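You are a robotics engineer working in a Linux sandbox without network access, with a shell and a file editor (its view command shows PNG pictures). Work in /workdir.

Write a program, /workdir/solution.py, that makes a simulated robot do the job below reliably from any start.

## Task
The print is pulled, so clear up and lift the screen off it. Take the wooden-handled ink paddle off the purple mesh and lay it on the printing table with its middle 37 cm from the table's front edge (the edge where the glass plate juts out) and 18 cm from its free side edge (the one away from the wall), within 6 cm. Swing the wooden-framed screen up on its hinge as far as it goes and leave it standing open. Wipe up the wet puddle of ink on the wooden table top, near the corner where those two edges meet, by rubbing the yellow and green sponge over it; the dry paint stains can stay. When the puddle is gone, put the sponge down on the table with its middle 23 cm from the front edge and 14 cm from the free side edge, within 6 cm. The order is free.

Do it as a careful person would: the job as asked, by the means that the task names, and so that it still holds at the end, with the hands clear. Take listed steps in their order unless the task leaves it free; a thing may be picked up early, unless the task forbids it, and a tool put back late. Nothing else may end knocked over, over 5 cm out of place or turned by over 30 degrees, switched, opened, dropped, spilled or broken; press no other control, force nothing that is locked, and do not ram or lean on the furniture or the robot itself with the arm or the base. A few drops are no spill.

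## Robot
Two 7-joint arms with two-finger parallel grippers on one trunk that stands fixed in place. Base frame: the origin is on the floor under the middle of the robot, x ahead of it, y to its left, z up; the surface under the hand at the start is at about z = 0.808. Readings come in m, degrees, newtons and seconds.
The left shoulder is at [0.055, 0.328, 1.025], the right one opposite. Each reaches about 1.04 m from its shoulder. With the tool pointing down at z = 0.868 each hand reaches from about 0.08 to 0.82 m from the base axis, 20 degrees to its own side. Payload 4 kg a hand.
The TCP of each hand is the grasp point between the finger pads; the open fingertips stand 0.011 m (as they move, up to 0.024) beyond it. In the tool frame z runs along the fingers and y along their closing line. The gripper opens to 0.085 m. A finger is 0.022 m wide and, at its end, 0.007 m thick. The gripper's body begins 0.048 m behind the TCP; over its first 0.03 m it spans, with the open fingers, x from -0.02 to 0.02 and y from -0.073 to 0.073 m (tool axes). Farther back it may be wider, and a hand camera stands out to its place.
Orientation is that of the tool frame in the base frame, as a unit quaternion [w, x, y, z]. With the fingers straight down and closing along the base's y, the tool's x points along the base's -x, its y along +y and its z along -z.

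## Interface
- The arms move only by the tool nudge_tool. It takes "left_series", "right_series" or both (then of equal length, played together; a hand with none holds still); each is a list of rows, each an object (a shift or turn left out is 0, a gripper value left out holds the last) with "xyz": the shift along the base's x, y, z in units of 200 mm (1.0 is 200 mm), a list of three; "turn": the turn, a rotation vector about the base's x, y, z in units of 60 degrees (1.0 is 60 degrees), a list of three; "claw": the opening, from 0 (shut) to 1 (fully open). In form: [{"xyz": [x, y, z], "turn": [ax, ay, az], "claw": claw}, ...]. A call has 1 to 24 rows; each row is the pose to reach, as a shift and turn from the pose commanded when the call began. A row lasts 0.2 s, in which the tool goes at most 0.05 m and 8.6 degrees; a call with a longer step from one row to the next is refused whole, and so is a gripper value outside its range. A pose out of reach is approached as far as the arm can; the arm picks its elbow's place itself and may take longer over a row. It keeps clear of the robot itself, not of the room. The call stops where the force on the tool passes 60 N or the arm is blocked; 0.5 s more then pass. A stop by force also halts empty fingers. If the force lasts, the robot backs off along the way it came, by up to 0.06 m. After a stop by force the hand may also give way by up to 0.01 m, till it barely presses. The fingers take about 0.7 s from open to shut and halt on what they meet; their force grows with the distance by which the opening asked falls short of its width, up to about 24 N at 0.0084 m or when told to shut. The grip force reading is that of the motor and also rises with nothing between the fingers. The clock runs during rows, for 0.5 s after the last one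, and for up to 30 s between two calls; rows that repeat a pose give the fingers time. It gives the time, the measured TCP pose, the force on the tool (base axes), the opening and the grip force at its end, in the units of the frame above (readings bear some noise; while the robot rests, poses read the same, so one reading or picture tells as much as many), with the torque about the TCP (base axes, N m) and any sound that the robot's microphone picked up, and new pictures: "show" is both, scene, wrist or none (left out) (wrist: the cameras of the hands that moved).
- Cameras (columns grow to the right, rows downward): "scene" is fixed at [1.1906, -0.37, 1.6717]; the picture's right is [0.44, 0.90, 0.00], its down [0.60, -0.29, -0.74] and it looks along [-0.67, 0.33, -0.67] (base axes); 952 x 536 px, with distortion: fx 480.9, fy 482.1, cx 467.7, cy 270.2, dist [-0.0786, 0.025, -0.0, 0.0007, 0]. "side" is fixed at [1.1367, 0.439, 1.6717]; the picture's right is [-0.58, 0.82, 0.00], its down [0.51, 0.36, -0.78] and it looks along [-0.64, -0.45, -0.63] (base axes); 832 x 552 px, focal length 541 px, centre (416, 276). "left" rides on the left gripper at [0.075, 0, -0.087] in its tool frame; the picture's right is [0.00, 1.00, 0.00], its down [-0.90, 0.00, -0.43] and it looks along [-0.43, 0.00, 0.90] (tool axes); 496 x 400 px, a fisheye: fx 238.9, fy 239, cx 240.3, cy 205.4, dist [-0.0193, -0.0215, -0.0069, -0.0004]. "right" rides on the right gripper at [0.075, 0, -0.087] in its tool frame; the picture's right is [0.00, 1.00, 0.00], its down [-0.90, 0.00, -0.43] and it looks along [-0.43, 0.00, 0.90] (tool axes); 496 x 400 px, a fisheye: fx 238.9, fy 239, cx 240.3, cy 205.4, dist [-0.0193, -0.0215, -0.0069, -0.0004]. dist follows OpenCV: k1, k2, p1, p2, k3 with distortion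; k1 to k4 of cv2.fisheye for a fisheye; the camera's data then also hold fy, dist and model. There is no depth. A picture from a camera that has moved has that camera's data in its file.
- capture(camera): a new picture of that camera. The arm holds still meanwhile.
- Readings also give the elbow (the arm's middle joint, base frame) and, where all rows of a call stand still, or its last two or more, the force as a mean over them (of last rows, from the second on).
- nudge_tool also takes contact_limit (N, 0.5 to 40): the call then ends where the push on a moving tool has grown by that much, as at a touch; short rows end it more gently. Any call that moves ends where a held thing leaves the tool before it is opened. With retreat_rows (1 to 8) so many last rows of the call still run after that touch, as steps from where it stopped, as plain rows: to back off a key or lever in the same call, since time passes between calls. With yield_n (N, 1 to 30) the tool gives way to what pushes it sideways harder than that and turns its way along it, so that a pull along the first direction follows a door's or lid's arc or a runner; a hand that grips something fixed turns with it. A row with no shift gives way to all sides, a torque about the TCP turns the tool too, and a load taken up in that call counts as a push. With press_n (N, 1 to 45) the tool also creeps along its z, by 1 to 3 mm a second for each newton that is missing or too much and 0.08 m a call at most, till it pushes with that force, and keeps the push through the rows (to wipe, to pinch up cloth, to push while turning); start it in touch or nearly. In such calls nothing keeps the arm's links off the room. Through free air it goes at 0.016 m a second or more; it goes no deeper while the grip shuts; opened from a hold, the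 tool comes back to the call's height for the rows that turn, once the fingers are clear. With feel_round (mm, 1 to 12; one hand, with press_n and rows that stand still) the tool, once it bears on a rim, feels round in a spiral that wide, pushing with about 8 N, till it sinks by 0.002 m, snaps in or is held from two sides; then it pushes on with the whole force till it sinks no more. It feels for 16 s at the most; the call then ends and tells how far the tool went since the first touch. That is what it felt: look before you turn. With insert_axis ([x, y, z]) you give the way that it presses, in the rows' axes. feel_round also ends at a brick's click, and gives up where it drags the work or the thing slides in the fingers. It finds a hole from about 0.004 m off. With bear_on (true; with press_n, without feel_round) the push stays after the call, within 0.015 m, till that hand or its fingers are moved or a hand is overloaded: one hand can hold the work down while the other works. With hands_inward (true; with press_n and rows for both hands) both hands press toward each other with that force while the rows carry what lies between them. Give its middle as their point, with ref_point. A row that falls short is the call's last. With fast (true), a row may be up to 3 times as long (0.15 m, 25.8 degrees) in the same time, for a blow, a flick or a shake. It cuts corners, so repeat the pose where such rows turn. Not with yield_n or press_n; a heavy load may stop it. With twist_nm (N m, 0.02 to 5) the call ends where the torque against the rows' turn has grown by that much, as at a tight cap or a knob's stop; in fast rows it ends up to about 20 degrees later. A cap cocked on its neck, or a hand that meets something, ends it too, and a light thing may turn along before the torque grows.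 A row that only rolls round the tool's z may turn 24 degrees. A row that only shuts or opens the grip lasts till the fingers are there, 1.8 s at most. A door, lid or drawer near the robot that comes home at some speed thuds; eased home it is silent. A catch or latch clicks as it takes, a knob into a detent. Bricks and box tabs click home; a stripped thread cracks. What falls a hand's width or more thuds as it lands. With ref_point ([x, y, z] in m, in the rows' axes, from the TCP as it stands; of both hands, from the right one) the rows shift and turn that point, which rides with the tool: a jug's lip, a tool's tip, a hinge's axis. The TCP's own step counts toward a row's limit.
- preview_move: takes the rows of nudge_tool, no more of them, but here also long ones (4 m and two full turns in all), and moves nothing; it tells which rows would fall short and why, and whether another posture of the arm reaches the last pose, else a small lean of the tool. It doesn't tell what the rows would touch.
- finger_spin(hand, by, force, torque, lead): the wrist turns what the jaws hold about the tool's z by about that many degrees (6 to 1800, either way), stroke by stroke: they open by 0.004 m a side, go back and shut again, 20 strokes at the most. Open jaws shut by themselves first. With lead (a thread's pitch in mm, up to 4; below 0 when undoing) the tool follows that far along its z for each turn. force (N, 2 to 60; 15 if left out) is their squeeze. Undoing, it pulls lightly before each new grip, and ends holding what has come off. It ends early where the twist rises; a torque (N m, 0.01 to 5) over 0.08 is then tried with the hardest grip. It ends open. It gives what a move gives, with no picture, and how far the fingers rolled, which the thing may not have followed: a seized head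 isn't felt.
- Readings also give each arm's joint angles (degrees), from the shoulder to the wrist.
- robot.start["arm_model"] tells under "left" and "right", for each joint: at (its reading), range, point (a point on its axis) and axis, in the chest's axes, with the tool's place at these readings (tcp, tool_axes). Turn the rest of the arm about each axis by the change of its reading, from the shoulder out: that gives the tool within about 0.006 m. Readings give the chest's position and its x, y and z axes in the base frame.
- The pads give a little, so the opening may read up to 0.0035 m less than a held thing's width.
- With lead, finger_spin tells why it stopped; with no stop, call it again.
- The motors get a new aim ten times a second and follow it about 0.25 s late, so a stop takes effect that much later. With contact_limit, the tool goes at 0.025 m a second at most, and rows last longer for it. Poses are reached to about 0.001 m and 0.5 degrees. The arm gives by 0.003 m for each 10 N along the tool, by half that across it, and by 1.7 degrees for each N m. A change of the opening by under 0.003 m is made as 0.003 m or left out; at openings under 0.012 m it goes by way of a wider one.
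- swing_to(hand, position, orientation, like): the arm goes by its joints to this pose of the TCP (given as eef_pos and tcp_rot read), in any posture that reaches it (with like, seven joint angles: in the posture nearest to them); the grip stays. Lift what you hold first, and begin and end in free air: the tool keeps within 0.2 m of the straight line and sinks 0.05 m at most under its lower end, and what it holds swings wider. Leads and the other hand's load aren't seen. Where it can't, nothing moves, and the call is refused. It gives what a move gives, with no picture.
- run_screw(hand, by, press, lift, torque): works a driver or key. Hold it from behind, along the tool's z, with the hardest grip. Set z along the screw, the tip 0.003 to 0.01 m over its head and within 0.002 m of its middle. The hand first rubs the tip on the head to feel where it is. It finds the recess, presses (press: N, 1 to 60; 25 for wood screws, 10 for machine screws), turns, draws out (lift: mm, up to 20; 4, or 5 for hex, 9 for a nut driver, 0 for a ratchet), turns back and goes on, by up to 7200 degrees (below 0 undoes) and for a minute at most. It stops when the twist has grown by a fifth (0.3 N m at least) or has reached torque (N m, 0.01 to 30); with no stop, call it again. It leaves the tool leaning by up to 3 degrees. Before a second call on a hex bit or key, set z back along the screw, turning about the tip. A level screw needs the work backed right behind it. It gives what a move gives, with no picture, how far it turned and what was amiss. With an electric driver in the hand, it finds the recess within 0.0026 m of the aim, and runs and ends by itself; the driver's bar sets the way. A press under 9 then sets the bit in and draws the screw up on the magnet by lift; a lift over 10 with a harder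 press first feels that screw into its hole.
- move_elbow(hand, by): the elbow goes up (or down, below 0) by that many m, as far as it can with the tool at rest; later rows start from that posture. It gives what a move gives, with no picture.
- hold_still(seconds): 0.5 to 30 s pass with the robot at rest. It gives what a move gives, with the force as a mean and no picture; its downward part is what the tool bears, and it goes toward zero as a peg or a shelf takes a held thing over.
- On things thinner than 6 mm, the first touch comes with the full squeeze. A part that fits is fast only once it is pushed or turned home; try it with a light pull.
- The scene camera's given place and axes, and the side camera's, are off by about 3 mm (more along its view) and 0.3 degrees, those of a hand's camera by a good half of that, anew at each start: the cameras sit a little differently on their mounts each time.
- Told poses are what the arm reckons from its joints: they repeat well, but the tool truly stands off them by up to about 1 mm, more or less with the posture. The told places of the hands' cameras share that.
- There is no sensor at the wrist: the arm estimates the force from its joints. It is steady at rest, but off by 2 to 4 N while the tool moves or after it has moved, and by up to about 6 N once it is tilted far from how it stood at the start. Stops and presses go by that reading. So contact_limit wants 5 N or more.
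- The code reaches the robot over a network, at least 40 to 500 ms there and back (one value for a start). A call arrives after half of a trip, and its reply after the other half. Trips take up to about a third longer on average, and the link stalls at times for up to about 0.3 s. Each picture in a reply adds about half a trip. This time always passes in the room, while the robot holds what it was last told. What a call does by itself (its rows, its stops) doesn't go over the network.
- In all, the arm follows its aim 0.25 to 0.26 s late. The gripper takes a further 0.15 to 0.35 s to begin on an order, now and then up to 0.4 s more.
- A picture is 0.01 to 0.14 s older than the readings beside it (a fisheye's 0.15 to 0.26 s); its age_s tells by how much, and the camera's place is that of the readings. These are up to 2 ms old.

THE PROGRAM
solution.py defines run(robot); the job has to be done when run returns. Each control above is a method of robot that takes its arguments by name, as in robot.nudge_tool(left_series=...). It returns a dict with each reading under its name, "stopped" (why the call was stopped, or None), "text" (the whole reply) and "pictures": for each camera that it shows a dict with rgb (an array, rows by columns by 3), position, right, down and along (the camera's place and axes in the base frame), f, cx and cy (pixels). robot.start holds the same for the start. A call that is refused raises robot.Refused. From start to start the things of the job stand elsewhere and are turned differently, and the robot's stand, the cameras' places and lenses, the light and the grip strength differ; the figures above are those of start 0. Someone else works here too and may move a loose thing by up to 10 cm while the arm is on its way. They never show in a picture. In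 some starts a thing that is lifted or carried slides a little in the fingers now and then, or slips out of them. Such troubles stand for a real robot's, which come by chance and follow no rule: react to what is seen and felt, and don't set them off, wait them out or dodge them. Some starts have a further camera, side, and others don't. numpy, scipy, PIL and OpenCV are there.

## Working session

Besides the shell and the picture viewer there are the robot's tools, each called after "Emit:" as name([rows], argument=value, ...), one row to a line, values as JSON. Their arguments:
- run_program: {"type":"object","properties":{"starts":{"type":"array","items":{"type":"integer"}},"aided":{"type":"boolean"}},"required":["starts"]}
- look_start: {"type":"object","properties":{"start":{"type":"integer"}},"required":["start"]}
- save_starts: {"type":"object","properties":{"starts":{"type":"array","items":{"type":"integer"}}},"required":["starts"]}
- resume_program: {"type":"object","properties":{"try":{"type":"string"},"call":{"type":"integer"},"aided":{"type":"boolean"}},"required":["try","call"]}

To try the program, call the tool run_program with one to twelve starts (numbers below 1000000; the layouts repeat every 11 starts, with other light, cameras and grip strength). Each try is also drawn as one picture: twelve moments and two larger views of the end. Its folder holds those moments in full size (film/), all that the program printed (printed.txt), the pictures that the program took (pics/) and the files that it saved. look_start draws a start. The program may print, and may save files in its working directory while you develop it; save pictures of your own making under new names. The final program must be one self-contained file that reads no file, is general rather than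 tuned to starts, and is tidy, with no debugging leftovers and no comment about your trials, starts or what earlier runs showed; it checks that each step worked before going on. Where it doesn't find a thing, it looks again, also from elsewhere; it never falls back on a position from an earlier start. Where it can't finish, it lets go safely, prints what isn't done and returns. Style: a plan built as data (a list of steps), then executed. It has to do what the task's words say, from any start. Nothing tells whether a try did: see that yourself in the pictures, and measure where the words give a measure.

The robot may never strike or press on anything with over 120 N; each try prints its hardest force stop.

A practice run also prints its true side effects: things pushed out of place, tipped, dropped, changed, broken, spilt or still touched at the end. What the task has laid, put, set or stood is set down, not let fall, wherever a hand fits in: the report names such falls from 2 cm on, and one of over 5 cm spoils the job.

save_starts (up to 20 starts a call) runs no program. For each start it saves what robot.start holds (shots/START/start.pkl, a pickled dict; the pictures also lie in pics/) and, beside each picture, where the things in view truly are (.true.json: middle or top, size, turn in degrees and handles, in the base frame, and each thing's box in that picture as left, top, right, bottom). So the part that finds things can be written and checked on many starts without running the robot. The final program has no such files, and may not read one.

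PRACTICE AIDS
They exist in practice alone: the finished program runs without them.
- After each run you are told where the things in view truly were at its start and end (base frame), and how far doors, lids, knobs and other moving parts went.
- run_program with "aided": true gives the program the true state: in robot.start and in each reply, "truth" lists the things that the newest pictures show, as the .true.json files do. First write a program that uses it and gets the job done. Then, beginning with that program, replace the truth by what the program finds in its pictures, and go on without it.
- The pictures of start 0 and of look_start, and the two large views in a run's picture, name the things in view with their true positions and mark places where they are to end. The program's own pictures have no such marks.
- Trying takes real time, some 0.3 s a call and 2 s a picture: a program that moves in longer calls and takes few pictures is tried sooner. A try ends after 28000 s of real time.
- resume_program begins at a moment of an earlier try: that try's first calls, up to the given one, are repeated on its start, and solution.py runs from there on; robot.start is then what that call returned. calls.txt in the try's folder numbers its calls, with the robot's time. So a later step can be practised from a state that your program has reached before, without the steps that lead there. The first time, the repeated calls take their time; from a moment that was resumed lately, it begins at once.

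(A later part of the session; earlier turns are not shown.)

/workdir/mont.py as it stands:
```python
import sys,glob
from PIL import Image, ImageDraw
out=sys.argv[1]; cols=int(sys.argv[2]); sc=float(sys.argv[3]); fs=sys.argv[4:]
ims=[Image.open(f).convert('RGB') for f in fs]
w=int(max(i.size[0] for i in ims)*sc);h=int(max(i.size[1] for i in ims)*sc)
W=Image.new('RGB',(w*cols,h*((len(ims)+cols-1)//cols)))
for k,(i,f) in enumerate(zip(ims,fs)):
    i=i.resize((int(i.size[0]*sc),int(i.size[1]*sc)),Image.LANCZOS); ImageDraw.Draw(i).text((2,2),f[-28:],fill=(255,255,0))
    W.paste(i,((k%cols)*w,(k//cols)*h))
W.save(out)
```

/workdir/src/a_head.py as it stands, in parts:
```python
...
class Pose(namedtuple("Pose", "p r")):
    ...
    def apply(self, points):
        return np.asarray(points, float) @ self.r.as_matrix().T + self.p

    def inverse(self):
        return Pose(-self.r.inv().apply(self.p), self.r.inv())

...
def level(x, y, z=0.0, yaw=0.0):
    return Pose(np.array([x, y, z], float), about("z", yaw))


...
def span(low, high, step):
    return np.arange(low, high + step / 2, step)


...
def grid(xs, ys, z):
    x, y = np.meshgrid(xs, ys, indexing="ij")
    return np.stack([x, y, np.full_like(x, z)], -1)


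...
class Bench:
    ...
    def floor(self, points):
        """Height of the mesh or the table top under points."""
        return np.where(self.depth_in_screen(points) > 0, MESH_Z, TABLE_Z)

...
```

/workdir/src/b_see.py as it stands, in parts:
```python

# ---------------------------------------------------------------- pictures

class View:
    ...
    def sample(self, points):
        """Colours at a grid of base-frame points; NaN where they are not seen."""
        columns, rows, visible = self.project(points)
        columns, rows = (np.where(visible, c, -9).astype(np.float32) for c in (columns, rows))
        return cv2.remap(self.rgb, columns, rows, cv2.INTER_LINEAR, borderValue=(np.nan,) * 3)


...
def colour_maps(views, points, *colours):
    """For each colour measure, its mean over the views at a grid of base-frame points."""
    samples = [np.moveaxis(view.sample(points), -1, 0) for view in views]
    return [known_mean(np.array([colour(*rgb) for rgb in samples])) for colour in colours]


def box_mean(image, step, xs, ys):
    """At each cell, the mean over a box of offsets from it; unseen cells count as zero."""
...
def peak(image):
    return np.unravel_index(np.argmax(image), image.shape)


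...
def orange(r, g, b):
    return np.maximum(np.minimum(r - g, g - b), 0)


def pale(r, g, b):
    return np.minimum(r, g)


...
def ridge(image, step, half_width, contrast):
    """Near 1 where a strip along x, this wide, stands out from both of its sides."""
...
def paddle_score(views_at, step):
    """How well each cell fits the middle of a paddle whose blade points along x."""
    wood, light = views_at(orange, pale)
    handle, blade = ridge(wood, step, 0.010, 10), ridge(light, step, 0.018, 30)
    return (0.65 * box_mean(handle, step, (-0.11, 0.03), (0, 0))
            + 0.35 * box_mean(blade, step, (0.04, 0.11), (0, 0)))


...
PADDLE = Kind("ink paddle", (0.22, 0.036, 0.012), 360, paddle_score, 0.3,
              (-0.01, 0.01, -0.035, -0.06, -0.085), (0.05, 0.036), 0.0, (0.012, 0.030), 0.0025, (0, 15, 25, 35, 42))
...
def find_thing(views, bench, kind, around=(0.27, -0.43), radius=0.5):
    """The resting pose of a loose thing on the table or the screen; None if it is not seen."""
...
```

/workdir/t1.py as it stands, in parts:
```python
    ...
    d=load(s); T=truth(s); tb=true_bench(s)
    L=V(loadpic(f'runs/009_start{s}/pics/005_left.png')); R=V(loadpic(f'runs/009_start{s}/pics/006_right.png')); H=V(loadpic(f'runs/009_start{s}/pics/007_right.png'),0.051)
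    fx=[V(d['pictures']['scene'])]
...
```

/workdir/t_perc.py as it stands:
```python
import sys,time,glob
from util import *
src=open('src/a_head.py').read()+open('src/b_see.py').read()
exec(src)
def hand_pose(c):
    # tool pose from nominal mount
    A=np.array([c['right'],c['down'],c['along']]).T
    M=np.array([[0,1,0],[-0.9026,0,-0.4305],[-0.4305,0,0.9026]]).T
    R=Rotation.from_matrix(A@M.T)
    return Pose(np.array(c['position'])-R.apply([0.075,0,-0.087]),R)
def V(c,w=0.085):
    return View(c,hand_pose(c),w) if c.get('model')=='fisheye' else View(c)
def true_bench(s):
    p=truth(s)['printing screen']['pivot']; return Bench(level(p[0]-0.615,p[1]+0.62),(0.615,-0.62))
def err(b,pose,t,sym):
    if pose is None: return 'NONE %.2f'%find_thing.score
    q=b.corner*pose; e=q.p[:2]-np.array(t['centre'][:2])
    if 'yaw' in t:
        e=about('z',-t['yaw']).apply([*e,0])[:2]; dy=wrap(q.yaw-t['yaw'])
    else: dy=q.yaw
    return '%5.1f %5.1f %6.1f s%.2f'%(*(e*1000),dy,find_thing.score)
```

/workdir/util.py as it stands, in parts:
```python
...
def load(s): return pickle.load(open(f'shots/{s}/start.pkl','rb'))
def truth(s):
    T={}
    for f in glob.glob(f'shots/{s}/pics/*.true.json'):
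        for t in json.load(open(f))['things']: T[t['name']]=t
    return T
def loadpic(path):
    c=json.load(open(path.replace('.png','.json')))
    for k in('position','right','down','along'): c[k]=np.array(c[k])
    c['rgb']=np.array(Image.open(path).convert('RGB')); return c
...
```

```bash
cd /workdir; for s in 7 9 10; do echo "--- $s"; sed -n 7,26p runs/011_start$s/log.txt | cut -c1-170; done; echo; echo --- 1; grep -v " move \|swing\|grip 0" runs/011_start1/log.txt | cut -c1-150 | sed -n 12,50p
```

```text
--- 7
== wipe up the puddle with the sponge 0 7.4
locate sponge table [ 0.326 -0.269  0.8  ] base [0.8073 0.1045] yaw 85.8 pitch 0 score 0.99
right move [-0.15  -0.76   1.119] F [ 1.   1.3 -0.9] w 0.0853 0.1 [ 5 -6 15 98  2 87 10] None 
left move [ 0.296 -0.26   0.948] F [-1.6  1.  -1. ] w 0.0853 0.1 [17 57  3 34 -3 74  1] None 
close sponge table [ 0.325 -0.269  0.8  ] base [0.8063 0.1045] yaw 85.8 pitch 0 score 1.00
drag [ 0.319 -0.267  0.852] [ 0.23  -0.146  0.852]
left move [ 0.312 -0.264  0.881] F [-2.6  0.1 -0.4] w 0.0139 0.1 [18 62  3 35 -3 68  0] None 
left move [ 0.319 -0.268  0.854] F [-2.2  0.5  2.9] w 0.0139 0.1 [17 66  3 32 -3 67  0] None 
left move [ 0.229 -0.147  0.852] F [-1.6  0.   0.9] w 0.0139 0.4 [ 8 47  0 74 -3 44 11] None 
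left move [ 0.23  -0.146  0.952] F [-2.   0.1 -1.2] w 0.0139 0.1 [ 8 41  0 65 -2 58 10] None 
left move [ 0.029 -0.17   1.079] F [-1.6 -0.5 -2.9] w 0.0853 0.1 [ 27   5   6 100  11  51 -27] None 
right move [ 0.06 -0.62  1.12] F [-0.3  0.  -0.4] w 0.0853 0.1 [ 16   7   3  91   6  58 -14] None 
locate sponge None 0.00
locate sponge None 0.00
locate sponge None 0.00
locate sponge None 0.00
locate sponge None 0.00
left move [ 0.111 -0.129  1.051] F [-1.9  0.3  0.6] w 0.0853 0.1 [ 18  15   8  93   4  47 -14] None 
right move [ 0.139 -0.58   1.09 ] F [ 0.5  0.9 -0.1] w 0.0853 0.1 [ 18  19   3  80   6  57 -17] None 
locate sponge None 0.00
--- 9
== wipe up the puddle with the sponge 0 7.4
locate sponge table [ 0.336 -0.081  0.8  ] base [0.868 0.339] yaw 89.2 pitch 0 score 0.99
right move [-0.151 -0.761  1.121] F [1.2 0.4 0.5] w 0.0853 0.0 [ 6  1  9 92  0 87  2] None 
left move [ 0.273 -0.081  0.939] F [ 0.  -1.5 -1.2] w 0.0853 0.1 [ 2 45  6 66 -6 39  4] None 
close sponge table [ 0.338 -0.081  0.8  ] base [0.87   0.3391] yaw 88.9 pitch 0 score 1.00
drag [ 0.326 -0.081  0.852] [ 0.218 -0.14   0.852]
left move [ 0.311 -0.081  0.879] F [-0.1 -0.9 -0.8] w 0.0145 0.0 [ 2 54  6 60 -7 36  4] None 
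left move [ 0.325 -0.081  0.854] F [-0.7 -0.2  0.1] w 0.0145 0.0 [ 1 58  5 57 -8 36  5] None 
left move [ 0.219 -0.14   0.852] F [ 0.5 -1.5 -0.7] w 0.0145 0.0 [10 45  8 85 -7 20 -1] None 
left move [ 0.219 -0.141  0.953] F [-1.  -1.8 -1.1] w 0.0145 0.0 [11 38  9 79 -5 34 -2] None 
left move [ 0.029 -0.169  1.08 ] F [ 0.7 -1.8  0.4] w 0.0847 0.0 [ 22  10  12  95   3  51 -12] None 
right move [ 0.061 -0.619  1.119] F [-0.7 -0.8  0.3] w 0.0853 0.0 [ 22  15   6  80   7  61 -20] None 
locate sponge None 0.00
locate sponge None 0.44
locate sponge None 0.00
locate sponge None 0.00
locate sponge None -0.55
left move [ 0.111 -0.13   1.049] F [-0.5 -0.6 -0.6] w 0.0847 0.1 [13 21 12 85 -4 49 -1] None 
right move [ 0.14  -0.581  1.089] F [-0.1 -0.1 -0.3] w 0.0853 0.0 [ 22  28   5  67   5  62 -19] None 
locate sponge None 0.00
--- 10
== wipe up the puddle with the sponge 0 7.5
locate sponge table [ 0.417 -0.179  0.8  ] base [0.9479 0.1871] yaw 71.3 pitch 0 score 0.86
right move [-0.151 -0.76   1.12 ] F [ 1.   1.4 -0.9] w 0.0853 0.1 [ 3  1 14 92  0 87 11] None 
left move [ 0.334 -0.166  0.925] F [-3.6  1.3 -1.1] w 0.0853 0.1 [ 8 51 -1 65  1 22 -1] None 
close sponge table [ 0.417 -0.176  0.8  ] base [0.9485 0.1901] yaw 72.5 pitch 0 score 0.99
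drag [ 0.401 -0.174  0.851] [ 0.254 -0.145  0.851]
left move [ 0.382 -0.171  0.873] F [-1.4  0.   1.5] w 0.0136 0.0 [ 9 61  0 53  1 24 -1] None 
left move [ 0.401 -0.174  0.854] F [-6.4  1.5  4.2] w 0.0136 0.1 [ 9 66  0 46  1 26 -1] None 
left move [ 0.255 -0.145  0.852] F [-1.3 -0.5  0.9] w 0.0136 0.1 [ 7 48 -1 89  1  2  0] None 
left move [ 0.255 -0.145  0.952] F [-3.2 -1.8 -0.6] w 0.0136 0.1 [ 7 39 -2 84  1 15  0] None 
left move [ 0.03  -0.171  1.08 ] F [-1.5 -0.6  0.3] w 0.0853 0.1 [ 26  12   8  92   8  52 -21] None 
right move [ 0.061 -0.62   1.12 ] F [-1.   0.7 -0.8] w 0.0853 0.1 [ 16  13   6  84   3  59 -11] None 
locate sponge None 0.14
locate sponge table [ 0.361 -0.164  0.8  ] base [0.8926 0.2023] yaw 86.0 pitch 0 score 0.66
right move [-0.151 -0.76   1.12 ] F [-0.3  1.4 -1.6] w 0.0853 0.0 [ 2  1 13 92  0 87 11] None 
left move [ 0.301 -0.155  0.938] F [-2.7  0.2  1. ] w 0.0847 0.1 [ 9 51  2 55 -2 45  0] None 
close sponge None -0.01
== wipe up the puddle with the sponge 1 43.0
left move [ 0.029 -0.17   1.081] F [-0.2 -0.8  1.1] w 0.0853 0.2 [ 26  12   8  92   8  52 -21] None 
right move [ 0.061 -0.62   1.12 ] F [ 1.2  1.  -0.7] w 0.0853 0.1 [ 17  13   8  84   2  59 -10] None 

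--- 1
ink left 0.0 False
== put the sponge in its place 0 108.7
locate sponge table [ 0.23  -0.139  0.8  ] base [0.7096 0.232 ] yaw 20.8 pitch 0 score 0.95
locate ink paddle table [ 0.276 -0.585  0.81 ] base [ 0.7539 -0.2139] yaw 25.6 pitch 0 score 0.45
== lay the paddle in its place 0 122.3
locate ink paddle table [ 0.276 -0.585  0.81 ] base [ 0.7539 -0.2139] yaw 25.6 pitch 0 score 0.45
transfer right grip [-0.01  -0.     0.027] yaw 26 tilt 0 0.05 -> [ 0.17 -0.54  0.81] -32
close ink paddle table [ 0.28 -0.59  0.81] base [ 0.7569 -0.2192] yaw 26.8 pitch 0 score 0.70
transfer right grip [-0.01   0.     0.027] yaw 27 tilt 0 0.05 -> [ 0.17 -0.54  0.81] -32
locate ink paddle table [ 0.168 -0.535  0.81 ] base [ 0.6455 -0.1638] yaw -33.6 pitch 0 score 0.57
== lay the paddle in its place 1 155.2
locate ink paddle table [ 0.168 -0.535  0.81 ] base [ 0.6455 -0.1638] yaw -33.6 pitch 0 score 0.57
transfer left grip [-0.02  -0.     0.029] yaw -33 tilt 25 0.05 -> [ 0.37 -0.18  0.8 ] 22
close ink paddle table [ 0.17  -0.537  0.81 ] base [ 0.6478 -0.1654] yaw -32.6 pitch 0 score 0.68
transfer left grip [-0.02  -0.     0.029] yaw -32 tilt 25 0.05 -> [ 0.37 -0.18  0.8 ] 22
locate ink paddle None 0.29
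locate ink paddle None 0.29
locate ink paddle table [ 0.328 -0.193  0.8  ] base [0.8077 0.178 ] yaw 21.9 pitch 0 score 0.44
== lay the paddle in its place 2 188.4
locate ink paddle None 0.29
locate ink paddle None 0.29
locate ink paddle table [ 0.328 -0.193  0.8  ] base [0.8077 0.178 ] yaw 21.9 pitch 0 score 0.44
transfer left grip [-0.02  -0.     0.029] yaw 22 tilt 25 0.05 -> [ 0.37 -0.18  0.8 ] 22
close ink paddle table [ 0.333 -0.188  0.8  ] base [0.8124 0.1829] yaw 19.2 pitch 0 score 0.52
transfer left grip [-0.02   0.     0.029] yaw 20 tilt 25 0.05 -> [ 0.37 -0.18  0.8 ] 22
locate ink paddle None 0.28
locate ink paddle None 0.29
locate ink paddle table [ 0.325 -0.191  0.8  ] base [0.8037 0.1794] yaw 24.9 pitch 0 score 0.34
== lay the paddle in its place 3 223.5
locate ink paddle None 0.28
locate ink paddle None 0.29
locate ink paddle table [ 0.325 -0.191  0.8  ] base [0.8037 0.1794] yaw 24.9 pitch 0 score 0.34
transfer left grip [-0.02   0.     0.029] yaw 25 tilt 25 0.05 -> [ 0.37 -0.18  0.8 ] 22
close ink paddle table [ 0.405 -0.163  0.8  ] base [0.8844 0.2071] yaw 20.8 pitch 0 score 0.50
transfer left grip [-0.024  0.     0.029] yaw 21 tilt 35 0.05 -> [ 0.37 -0.18  0.8 ] 22
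close ink paddle table [ 0.404 -0.164  0.8  ] base [0.8835 0.2064] yaw 20.8 pitch 0 score 0.59
transfer left grip [-0.024  0.     0.029] yaw 21 tilt 35 0.05 -> [ 0.37 -0.18  0.8 ] 22
locate ink paddle None 0.30
locate ink paddle table [ 0.316 -0.187  0.8  ] base [0.7952 0.1839] yaw 19.2 pitch 0 score 0.33
```

```bash
cd /workdir && grep -v " move \|swing\|grip 0\|sponge" runs/011_start10/log.txt | cut -c1-150 | sed -n 1,36p; echo; grep -h "^drag" runs/011_start*/log.txt | wc -l; grep -c "^drag" runs/011_start*/log.txt
```

```text
== find the table and the screen 0 0.0
bench [0.532 0.368 0.   ] -0.25 [ 0.61670534 -0.61753337  0.832     ]
== find the puddle 0 7.5
puddle 99.36 (array([ 0.108, -0.203]), array([0.052, 0.064]))
drag [ 0.401 -0.174  0.851] [ 0.254 -0.145  0.851]
locate ink paddle table [ 0.151 -0.514  0.81 ] base [ 0.6809 -0.1465] yaw 62.8 pitch 0 score 0.69
== lay the paddle in its place 0 167.5
locate ink paddle table [ 0.151 -0.514  0.81 ] base [ 0.6809 -0.1465] yaw 62.8 pitch 0 score 0.69
transfer right grip [-0.01   0.     0.027] yaw 63 tilt 0 0.05 -> [ 0.17 -0.54  0.81] -32
close ink paddle table [ 0.153 -0.517  0.81 ] base [ 0.6825 -0.1497] yaw 61.7 pitch 0 score 0.71
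transfer right grip [-0.01   0.     0.027] yaw 62 tilt 0 0.05 -> [ 0.17 -0.54  0.81] -32
locate ink paddle table [ 0.17  -0.537  0.81 ] base [ 0.7    -0.1694] yaw -33.6 pitch 0 score 0.69
== lay the paddle in its place 1 202.4
locate ink paddle table [ 0.17  -0.537  0.81 ] base [ 0.7    -0.1694] yaw -33.6 pitch 0 score 0.69
transfer right grip [-0.01  -0.     0.027] yaw -33 tilt 0 0.05 -> [ 0.17 -0.54  0.81] -32
close ink paddle table [ 0.171 -0.541  0.81 ] base [ 0.701  -0.1735] yaw -32.9 pitch 0 score 0.68
transfer right grip [-0.01  -0.     0.027] yaw -33 tilt 0 0.05 -> [ 0.17 -0.54  0.81] -32
locate ink paddle table [ 0.169 -0.536  0.81 ] base [ 0.6983 -0.1683] yaw -33.2 pitch 0 score 0.70
== lay the paddle in its place 2 232.2
locate ink paddle table [ 0.169 -0.536  0.81 ] base [ 0.6983 -0.1683] yaw -33.2 pitch 0 score 0.70
transfer right grip [-0.01  -0.     0.027] yaw -33 tilt 0 0.05 -> [ 0.17 -0.54  0.81] -32
close ink paddle table [ 0.17 -0.54  0.81] base [ 0.6993 -0.1724] yaw -32.4 pitch 0 score 0.68
transfer right grip [-0.01  -0.     0.027] yaw -32 tilt nan 0.05 -> [ 0.17 -0.54  0.81] -32
locate ink paddle table [ 0.168 -0.536  0.81 ] base [ 0.6977 -0.1691] yaw -33.2 pitch 0 score 0.70
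== lay the paddle in its place 3 261.6
locate ink paddle table [ 0.168 -0.536  0.81 ] base [ 0.6977 -0.1691] yaw -33.2 pitch 0 score 0.70
transfer right grip [-0.01   0.     0.027] yaw -33 tilt 0 0.05 -> [ 0.17 -0.54  0.81] -32
close ink paddle table [ 0.17 -0.54  0.81] base [ 0.6993 -0.1724] yaw -32.4 pitch 0 score 0.68
transfer right grip [-0.01  -0.     0.027] yaw -32 tilt nan 0.05 -> [ 0.17 -0.54  0.81] -32
locate ink paddle table [ 0.169 -0.536  0.81 ] base [ 0.6991 -0.1689] yaw -33.6 pitch 0 score 0.69
== lay the paddle in its place 4 291.1
locate ink paddle table [ 0.169 -0.536  0.81 ] base [ 0.6991 -0.1689] yaw -33.6 pitch 0 score 0.69
transfer right grip [-0.01  -0.     0.027] yaw -33 tilt 0 0.05 -> [ 0.17 -0.54  0.81] -32
close ink paddle table [ 0.171 -0.542  0.81 ] base [ 0.7004 -0.1744] yaw -32.9 pitch 0 score 0.62
transfer right grip [-0.01  -0.     0.027] yaw -33 tilt 0 0.05 -> [ 0.17 -0.54  0.81] -32
locate ink paddle table [ 0.167 -0.536  0.81 ] base [ 0.697  -0.1686] yaw -32.9 pitch 0 score 0.69

5
runs/011_start1/log.txt:0
runs/011_start10/log.txt:1
runs/011_start2/log.txt:0
runs/011_start3/log.txt:1
runs/011_start4/log.txt:0
runs/011_start5/log.txt:0
runs/011_start6/log.txt:0
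runs/011_start7/log.txt:1
runs/011_start8/log.txt:1
runs/011_start9/log.txt:1
```

```bash
cd /workdir && cat > ds.py <<'E'
from t_perc import *
FINAL={('010',0):(0.791,0.137,-158),('011',1):(0.85,0.192,22),('011',2):(0.849,0.188,-158),('011',3):(0.897,0.184,-157),('011',4):(0.854,0.191,-158),('011',5):(0.85,0.238,22),('011',6):(0.902,0.239,-158),('011',7):(0.849,0.193,-158),('011',8):(0.8,0.186,-157),('011',9):(0.901,0.239,-158)}
def last_overview(r,s):
    fs=sorted(glob.glob(f'runs/{r}_start{s}/pics/*_left.png'),key=lambda f:int(f.split('/')[-1].split('_')[0]))
    for f in fs[::-1]:
        c=loadpic(f)
        if c['along'][2]<-0.95 and c['position'][2]>1.1: return f
E
cat > t6.py <<'E'
from ds import *
ims=[]
for (r,s),(x,y,yaw) in FINAL.items():
    f=last_overview(r,s); v=V(loadpic(f))
    pts=level(x,y,0,yaw).apply(grid(span(-0.06,0.06,0.001),span(-0.16,0.16,0.001),0.812)[...,[1,0,2]])
    im=np.nan_to_num(v.sample(pts)); R,G,B=np.moveaxis(im,-1,0)
    g=lambda a:np.dstack([np.clip(a,0,255)]*3)
    ims.append(np.hstack([im,g(orange(R,G,B)*4),g(pale(R,G,B)),g((R-B)*2)]).astype('u1'))
    print(s,f,'handle',im[55:66,70:180].mean((0,1)).round(),'blade',im[50:70,210:260].mean((0,1)).round(),'table',np.vstack([im[20:40],im[80:100]]).mean((0,1)).round())
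Image.fromarray(np.vstack(ims)).save('o.png')
E
python t6.py; python mont.py m_a.png 3 0.9 $(for s in 7 9 10; do ls runs/011_start$s/pics/*_left.png | sed -n 4p; done)
```

```text
0 runs/010_start0/pics/167_left.png handle [244. 215. 169.] blade [250. 243. 237.] table [184. 159. 133.]
1 runs/011_start1/pics/330_left.png handle [248. 231. 187.] blade [251. 252. 252.] table [185. 166. 138.]
2 runs/011_start2/pics/133_left.png handle [253. 234. 190.] blade [254. 255. 255.] table [190. 167. 140.]
3 runs/011_start3/pics/151_left.png handle [236. 210. 170.] blade [255. 255. 254.] table [163. 152. 133.]
4 runs/011_start4/pics/115_left.png handle [242. 209. 162.] blade [254. 253. 251.] table [188. 159. 133.]
5 runs/011_start5/pics/116_left.png handle [254. 220. 174.] blade [255. 253. 251.] table [180. 154. 130.]
6 runs/011_start6/pics/116_left.png handle [239. 198. 148.] blade [251. 251. 240.] table [166. 141. 112.]
7 runs/011_start7/pics/987_left.png handle [240. 213. 167.] blade [247. 247. 241.] table [180. 164. 133.]
8 runs/011_start8/pics/145_left.png handle [252. 238. 190.] blade [255. 255. 255.] table [194. 175. 151.]
9 runs/011_start9/pics/807_left.png handle [198. 163. 117.] blade [240. 237. 200.] table [129. 113.  89.]
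```

View /workdir/o.png

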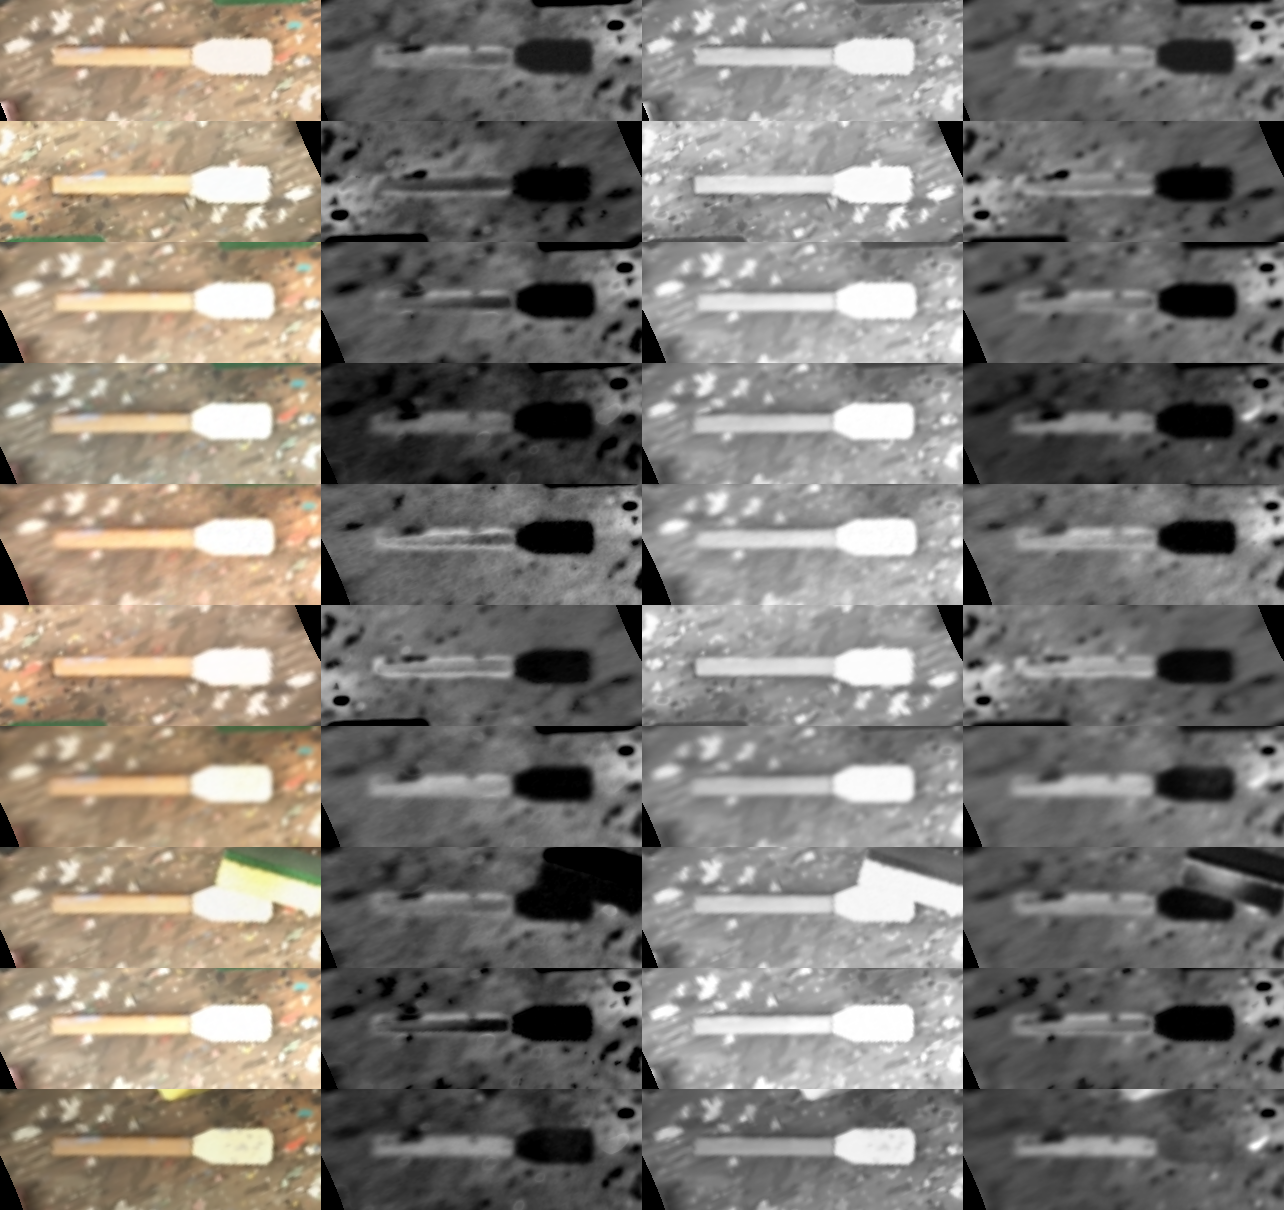

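View /workdir/m_a.png

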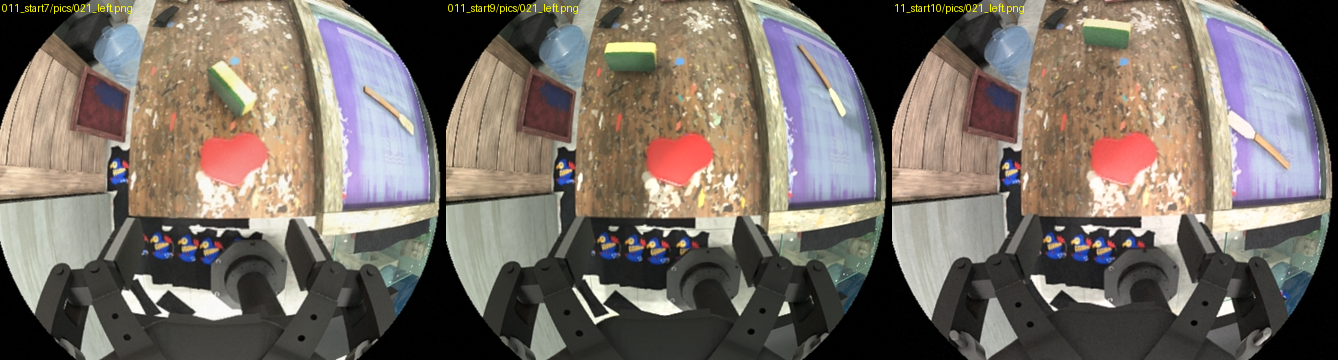

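```bash
cd /workdir && python - <<'E'
s=open('src/b_see.py').read()
s=s.replace('''def pale(r, g, b):''','''def wooden(r, g, b):
    return np.clip(((np.minimum(r, 1.3 * g) - b) / (r + 20) - 0.17) / 0.06, -1.0, 1.0)


def pale(r, g, b):''')
s=s.replace('''    wood, light = views_at(orange, pale)
    handle, blade = ridge(wood, step, 0.010, 10), ridge(light, step, 0.018, 30)
''','''    tint, light, wood = views_at(orange, pale, wooden)
    wood = box_mean(wood, step, (-0.004, 0.004), (-0.006, 0.006))
    handle = np.minimum(np.maximum(ridge(tint, step, 0.010, 10), ridge(light, step, 0.010, 15)), wood)
    blade = np.minimum(ridge(light, step, 0.018, 20), 0.5 - wood)
''')
open('src/b_see.py','w').write(s)
E
cat > t7.py <<'E'
from ds import *
import itertools
def fp(views,b,x,y):
    # best score away from the true paddle
    global paddle_score
    best=(-1,)
    step=0.004
    for yaw in np.arange(0,360,6):
        offs=span(-0.63,0.63,step); pts=level(0.27,-0.43,0,yaw).apply(grid(offs,offs,0)); pts[...,2]=b.floor(pts)+0.012
        ib=b.corner.apply(pts); sc=paddle_score(lambda *c:colour_maps(views,ib,*c),step)
        X,Y=pts[...,0],pts[...,1]
        ok=(X>-0.03)&(X<0.56)&(Y<0)&(Y>-0.87)&(np.hypot(ib[...,0]-x,ib[...,1]-y)>0.17)
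        sc=np.where(ok,sc,-1); best=max(best,(round(sc.max(),2),*pts[peak(sc)][:2].round(2),yaw))
    return ' '.join(str(v) for v in best)
if sys.argv[1]=='table':
  for (r,s),(x,y,yaw) in FINAL.items():
    f=last_overview(r,s); v=V(loadpic(f)); b=true_bench(s); t={'centre':[x,y],'yaw':yaw}
    print(s,err(b,find_thing([v],b,PADDLE),t,360),'| fp',fp([v],b,x,y))
else:
  for s in [0,2,3,8,9,12,17,21,23,27,29,37]:
    d=load(s); t=truth(s)['ink paddle']; b=true_bench(s)
    L=V(loadpic(f'runs/009_start{s}/pics/005_left.png')); R=V(loadpic(f'runs/009_start{s}/pics/006_right.png')); H=V(loadpic(f'runs/009_start{s}/pics/007_right.png'),0.051); C=V(d['pictures']['scene'])
    pc=b.corner.inverse().apply(t['centre'])[:2]
    print(s,err(b,find_thing([L,R],b,PADDLE),t,360),'| H',err(b,find_thing([H],b,PADDLE,pc,0.13),t,360),'| C',err(b,find_thing([C],b,PADDLE),t,360),'| fp',fp([L,R],b,*t['centre'][:2]),'| fpC',fp([C],b,*t['centre'][:2]))
E
python t7.py table > a.txt & python t7.py mesh > b.txt; wait; cat a.txt b.txt
```

```text
0   0.7  -3.4   -1.0 s0.77 | fp 0.27 0.33 -0.01 12
1  -1.9   3.2   -1.0 s0.76 | fp 0.28 0.05 -0.43 186
2   0.2   0.3   -1.8 s0.75 | fp 0.22 0.31 -0.02 12
3  -2.1   0.3   -2.4 s0.77 | fp 0.26 0.28 -0.43 0
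4   1.1  -4.5   -1.8 s0.78 | fp 0.26 0.21 -0.21 6
5  -0.3   1.1   -0.3 s0.80 | fp 0.25 0.33 -0.01 12
6  -2.0   0.4   -1.4 s0.79 | fp 0.25 0.04 -0.43 186
7   1.0  -5.1   -3.6 s0.60 | fp 0.27 0.18 -0.24 24
8  -4.7  -2.0   -2.0 s0.72 | fp 0.27 0.38 -0.01 24
9   0.6  -0.7    0.5 s0.76 | fp 0.35 0.33 -0.01 12
0  -6.0  -1.0    0.0 s0.59 | H  -0.0   2.0   -0.7 s0.69 | C   3.0  -1.0   -0.4 s0.67 | fp 0.24 -0.02 -0.79 90 | fpC 0.24 0.11 -0.12 222
2 -103.0 -585.7  178.0 s0.37 | H   0.1   3.9   -0.1 s0.52 | C  -2.4   4.2   -0.1 s0.73 | fp 0.31 0.2 -0.01 6 | fpC 0.36 0.55 -0.82 102
3  -1.4  -2.7   -0.5 s0.60 | H  -3.0  -1.1   -0.1 s0.72 | C  54.4   9.4    0.6 s0.45 | fp 0.27 0.11 -0.12 222 | fpC 0.3 0.03 -0.24 150
8   1.6  -1.6   -1.1 s0.59 | H  -3.9   0.2   -1.5 s0.59 | C   6.4  -4.8   -1.9 s0.72 | fp 0.26 0.37 -0.01 18 | fpC 0.35 0.33 -0.4 186
9 -107.1 -183.2  -32.6 s0.38 | H  -6.1   0.3   -0.4 s0.79 | C -10.9   4.1   -1.1 s0.65 | fp 0.42 0.36 -0.38 180 | fpC 0.15 0.47 -0.04 168
12 190.8 556.3  -23.2 s0.34 | H   0.9   0.1   -0.4 s0.70 | C  -0.2   3.7   -0.7 s0.59 | fp 0.28 0.18 -0.01 6 | fpC 0.12 0.16 -0.23 54
17  -0.3  -1.5   -0.9 s0.71 | H  -3.0   1.9   -0.5 s0.51 | C  -0.5   9.5   -1.3 s0.60 | fp 0.28 0.11 -0.12 222 | fpC 0.22 0.12 -0.13 216
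21   1.0  -0.7   -0.4 s0.65 | H   2.9  -1.1   -1.1 s0.69 | C  -5.2  -6.3   -0.4 s0.73 | fp 0.3 0.37 -0.23 66 | fpC 0.25 0.4 -0.29 18
23 188.4 558.4  -22.5 s0.36 | H  -2.1   0.9    0.0 s0.54 | C  -1.8  -5.8   -1.5 s0.71 | fp 0.28 0.17 -0.01 6 | fpC 0.33 0.34 -0.38 174
27  -0.3   5.1   -0.9 s0.70 | H  -1.0   4.0   -0.5 s0.73 | C NONE -0.02 | fp 0.35 0.35 -0.38 180 | fpC 0.51 0.36 -0.4 180
29  -5.0  -2.8   -0.1 s0.63 | H  -1.0   0.9   -0.5 s0.71 | C -10.0   3.1   -0.5 s0.77 | fp 0.37 0.36 -0.38 180 | fpC 0.29 -0.01 -0.65 96
37   3.2   0.8   -0.5 s0.66 | H  -2.1  -1.9   -0.9 s0.69 | C  -7.8   1.2   -0.5 s0.73 | fp 0.31 0.43 -0.38 0 | fpC 0.39 0.16 -0.39 0
```

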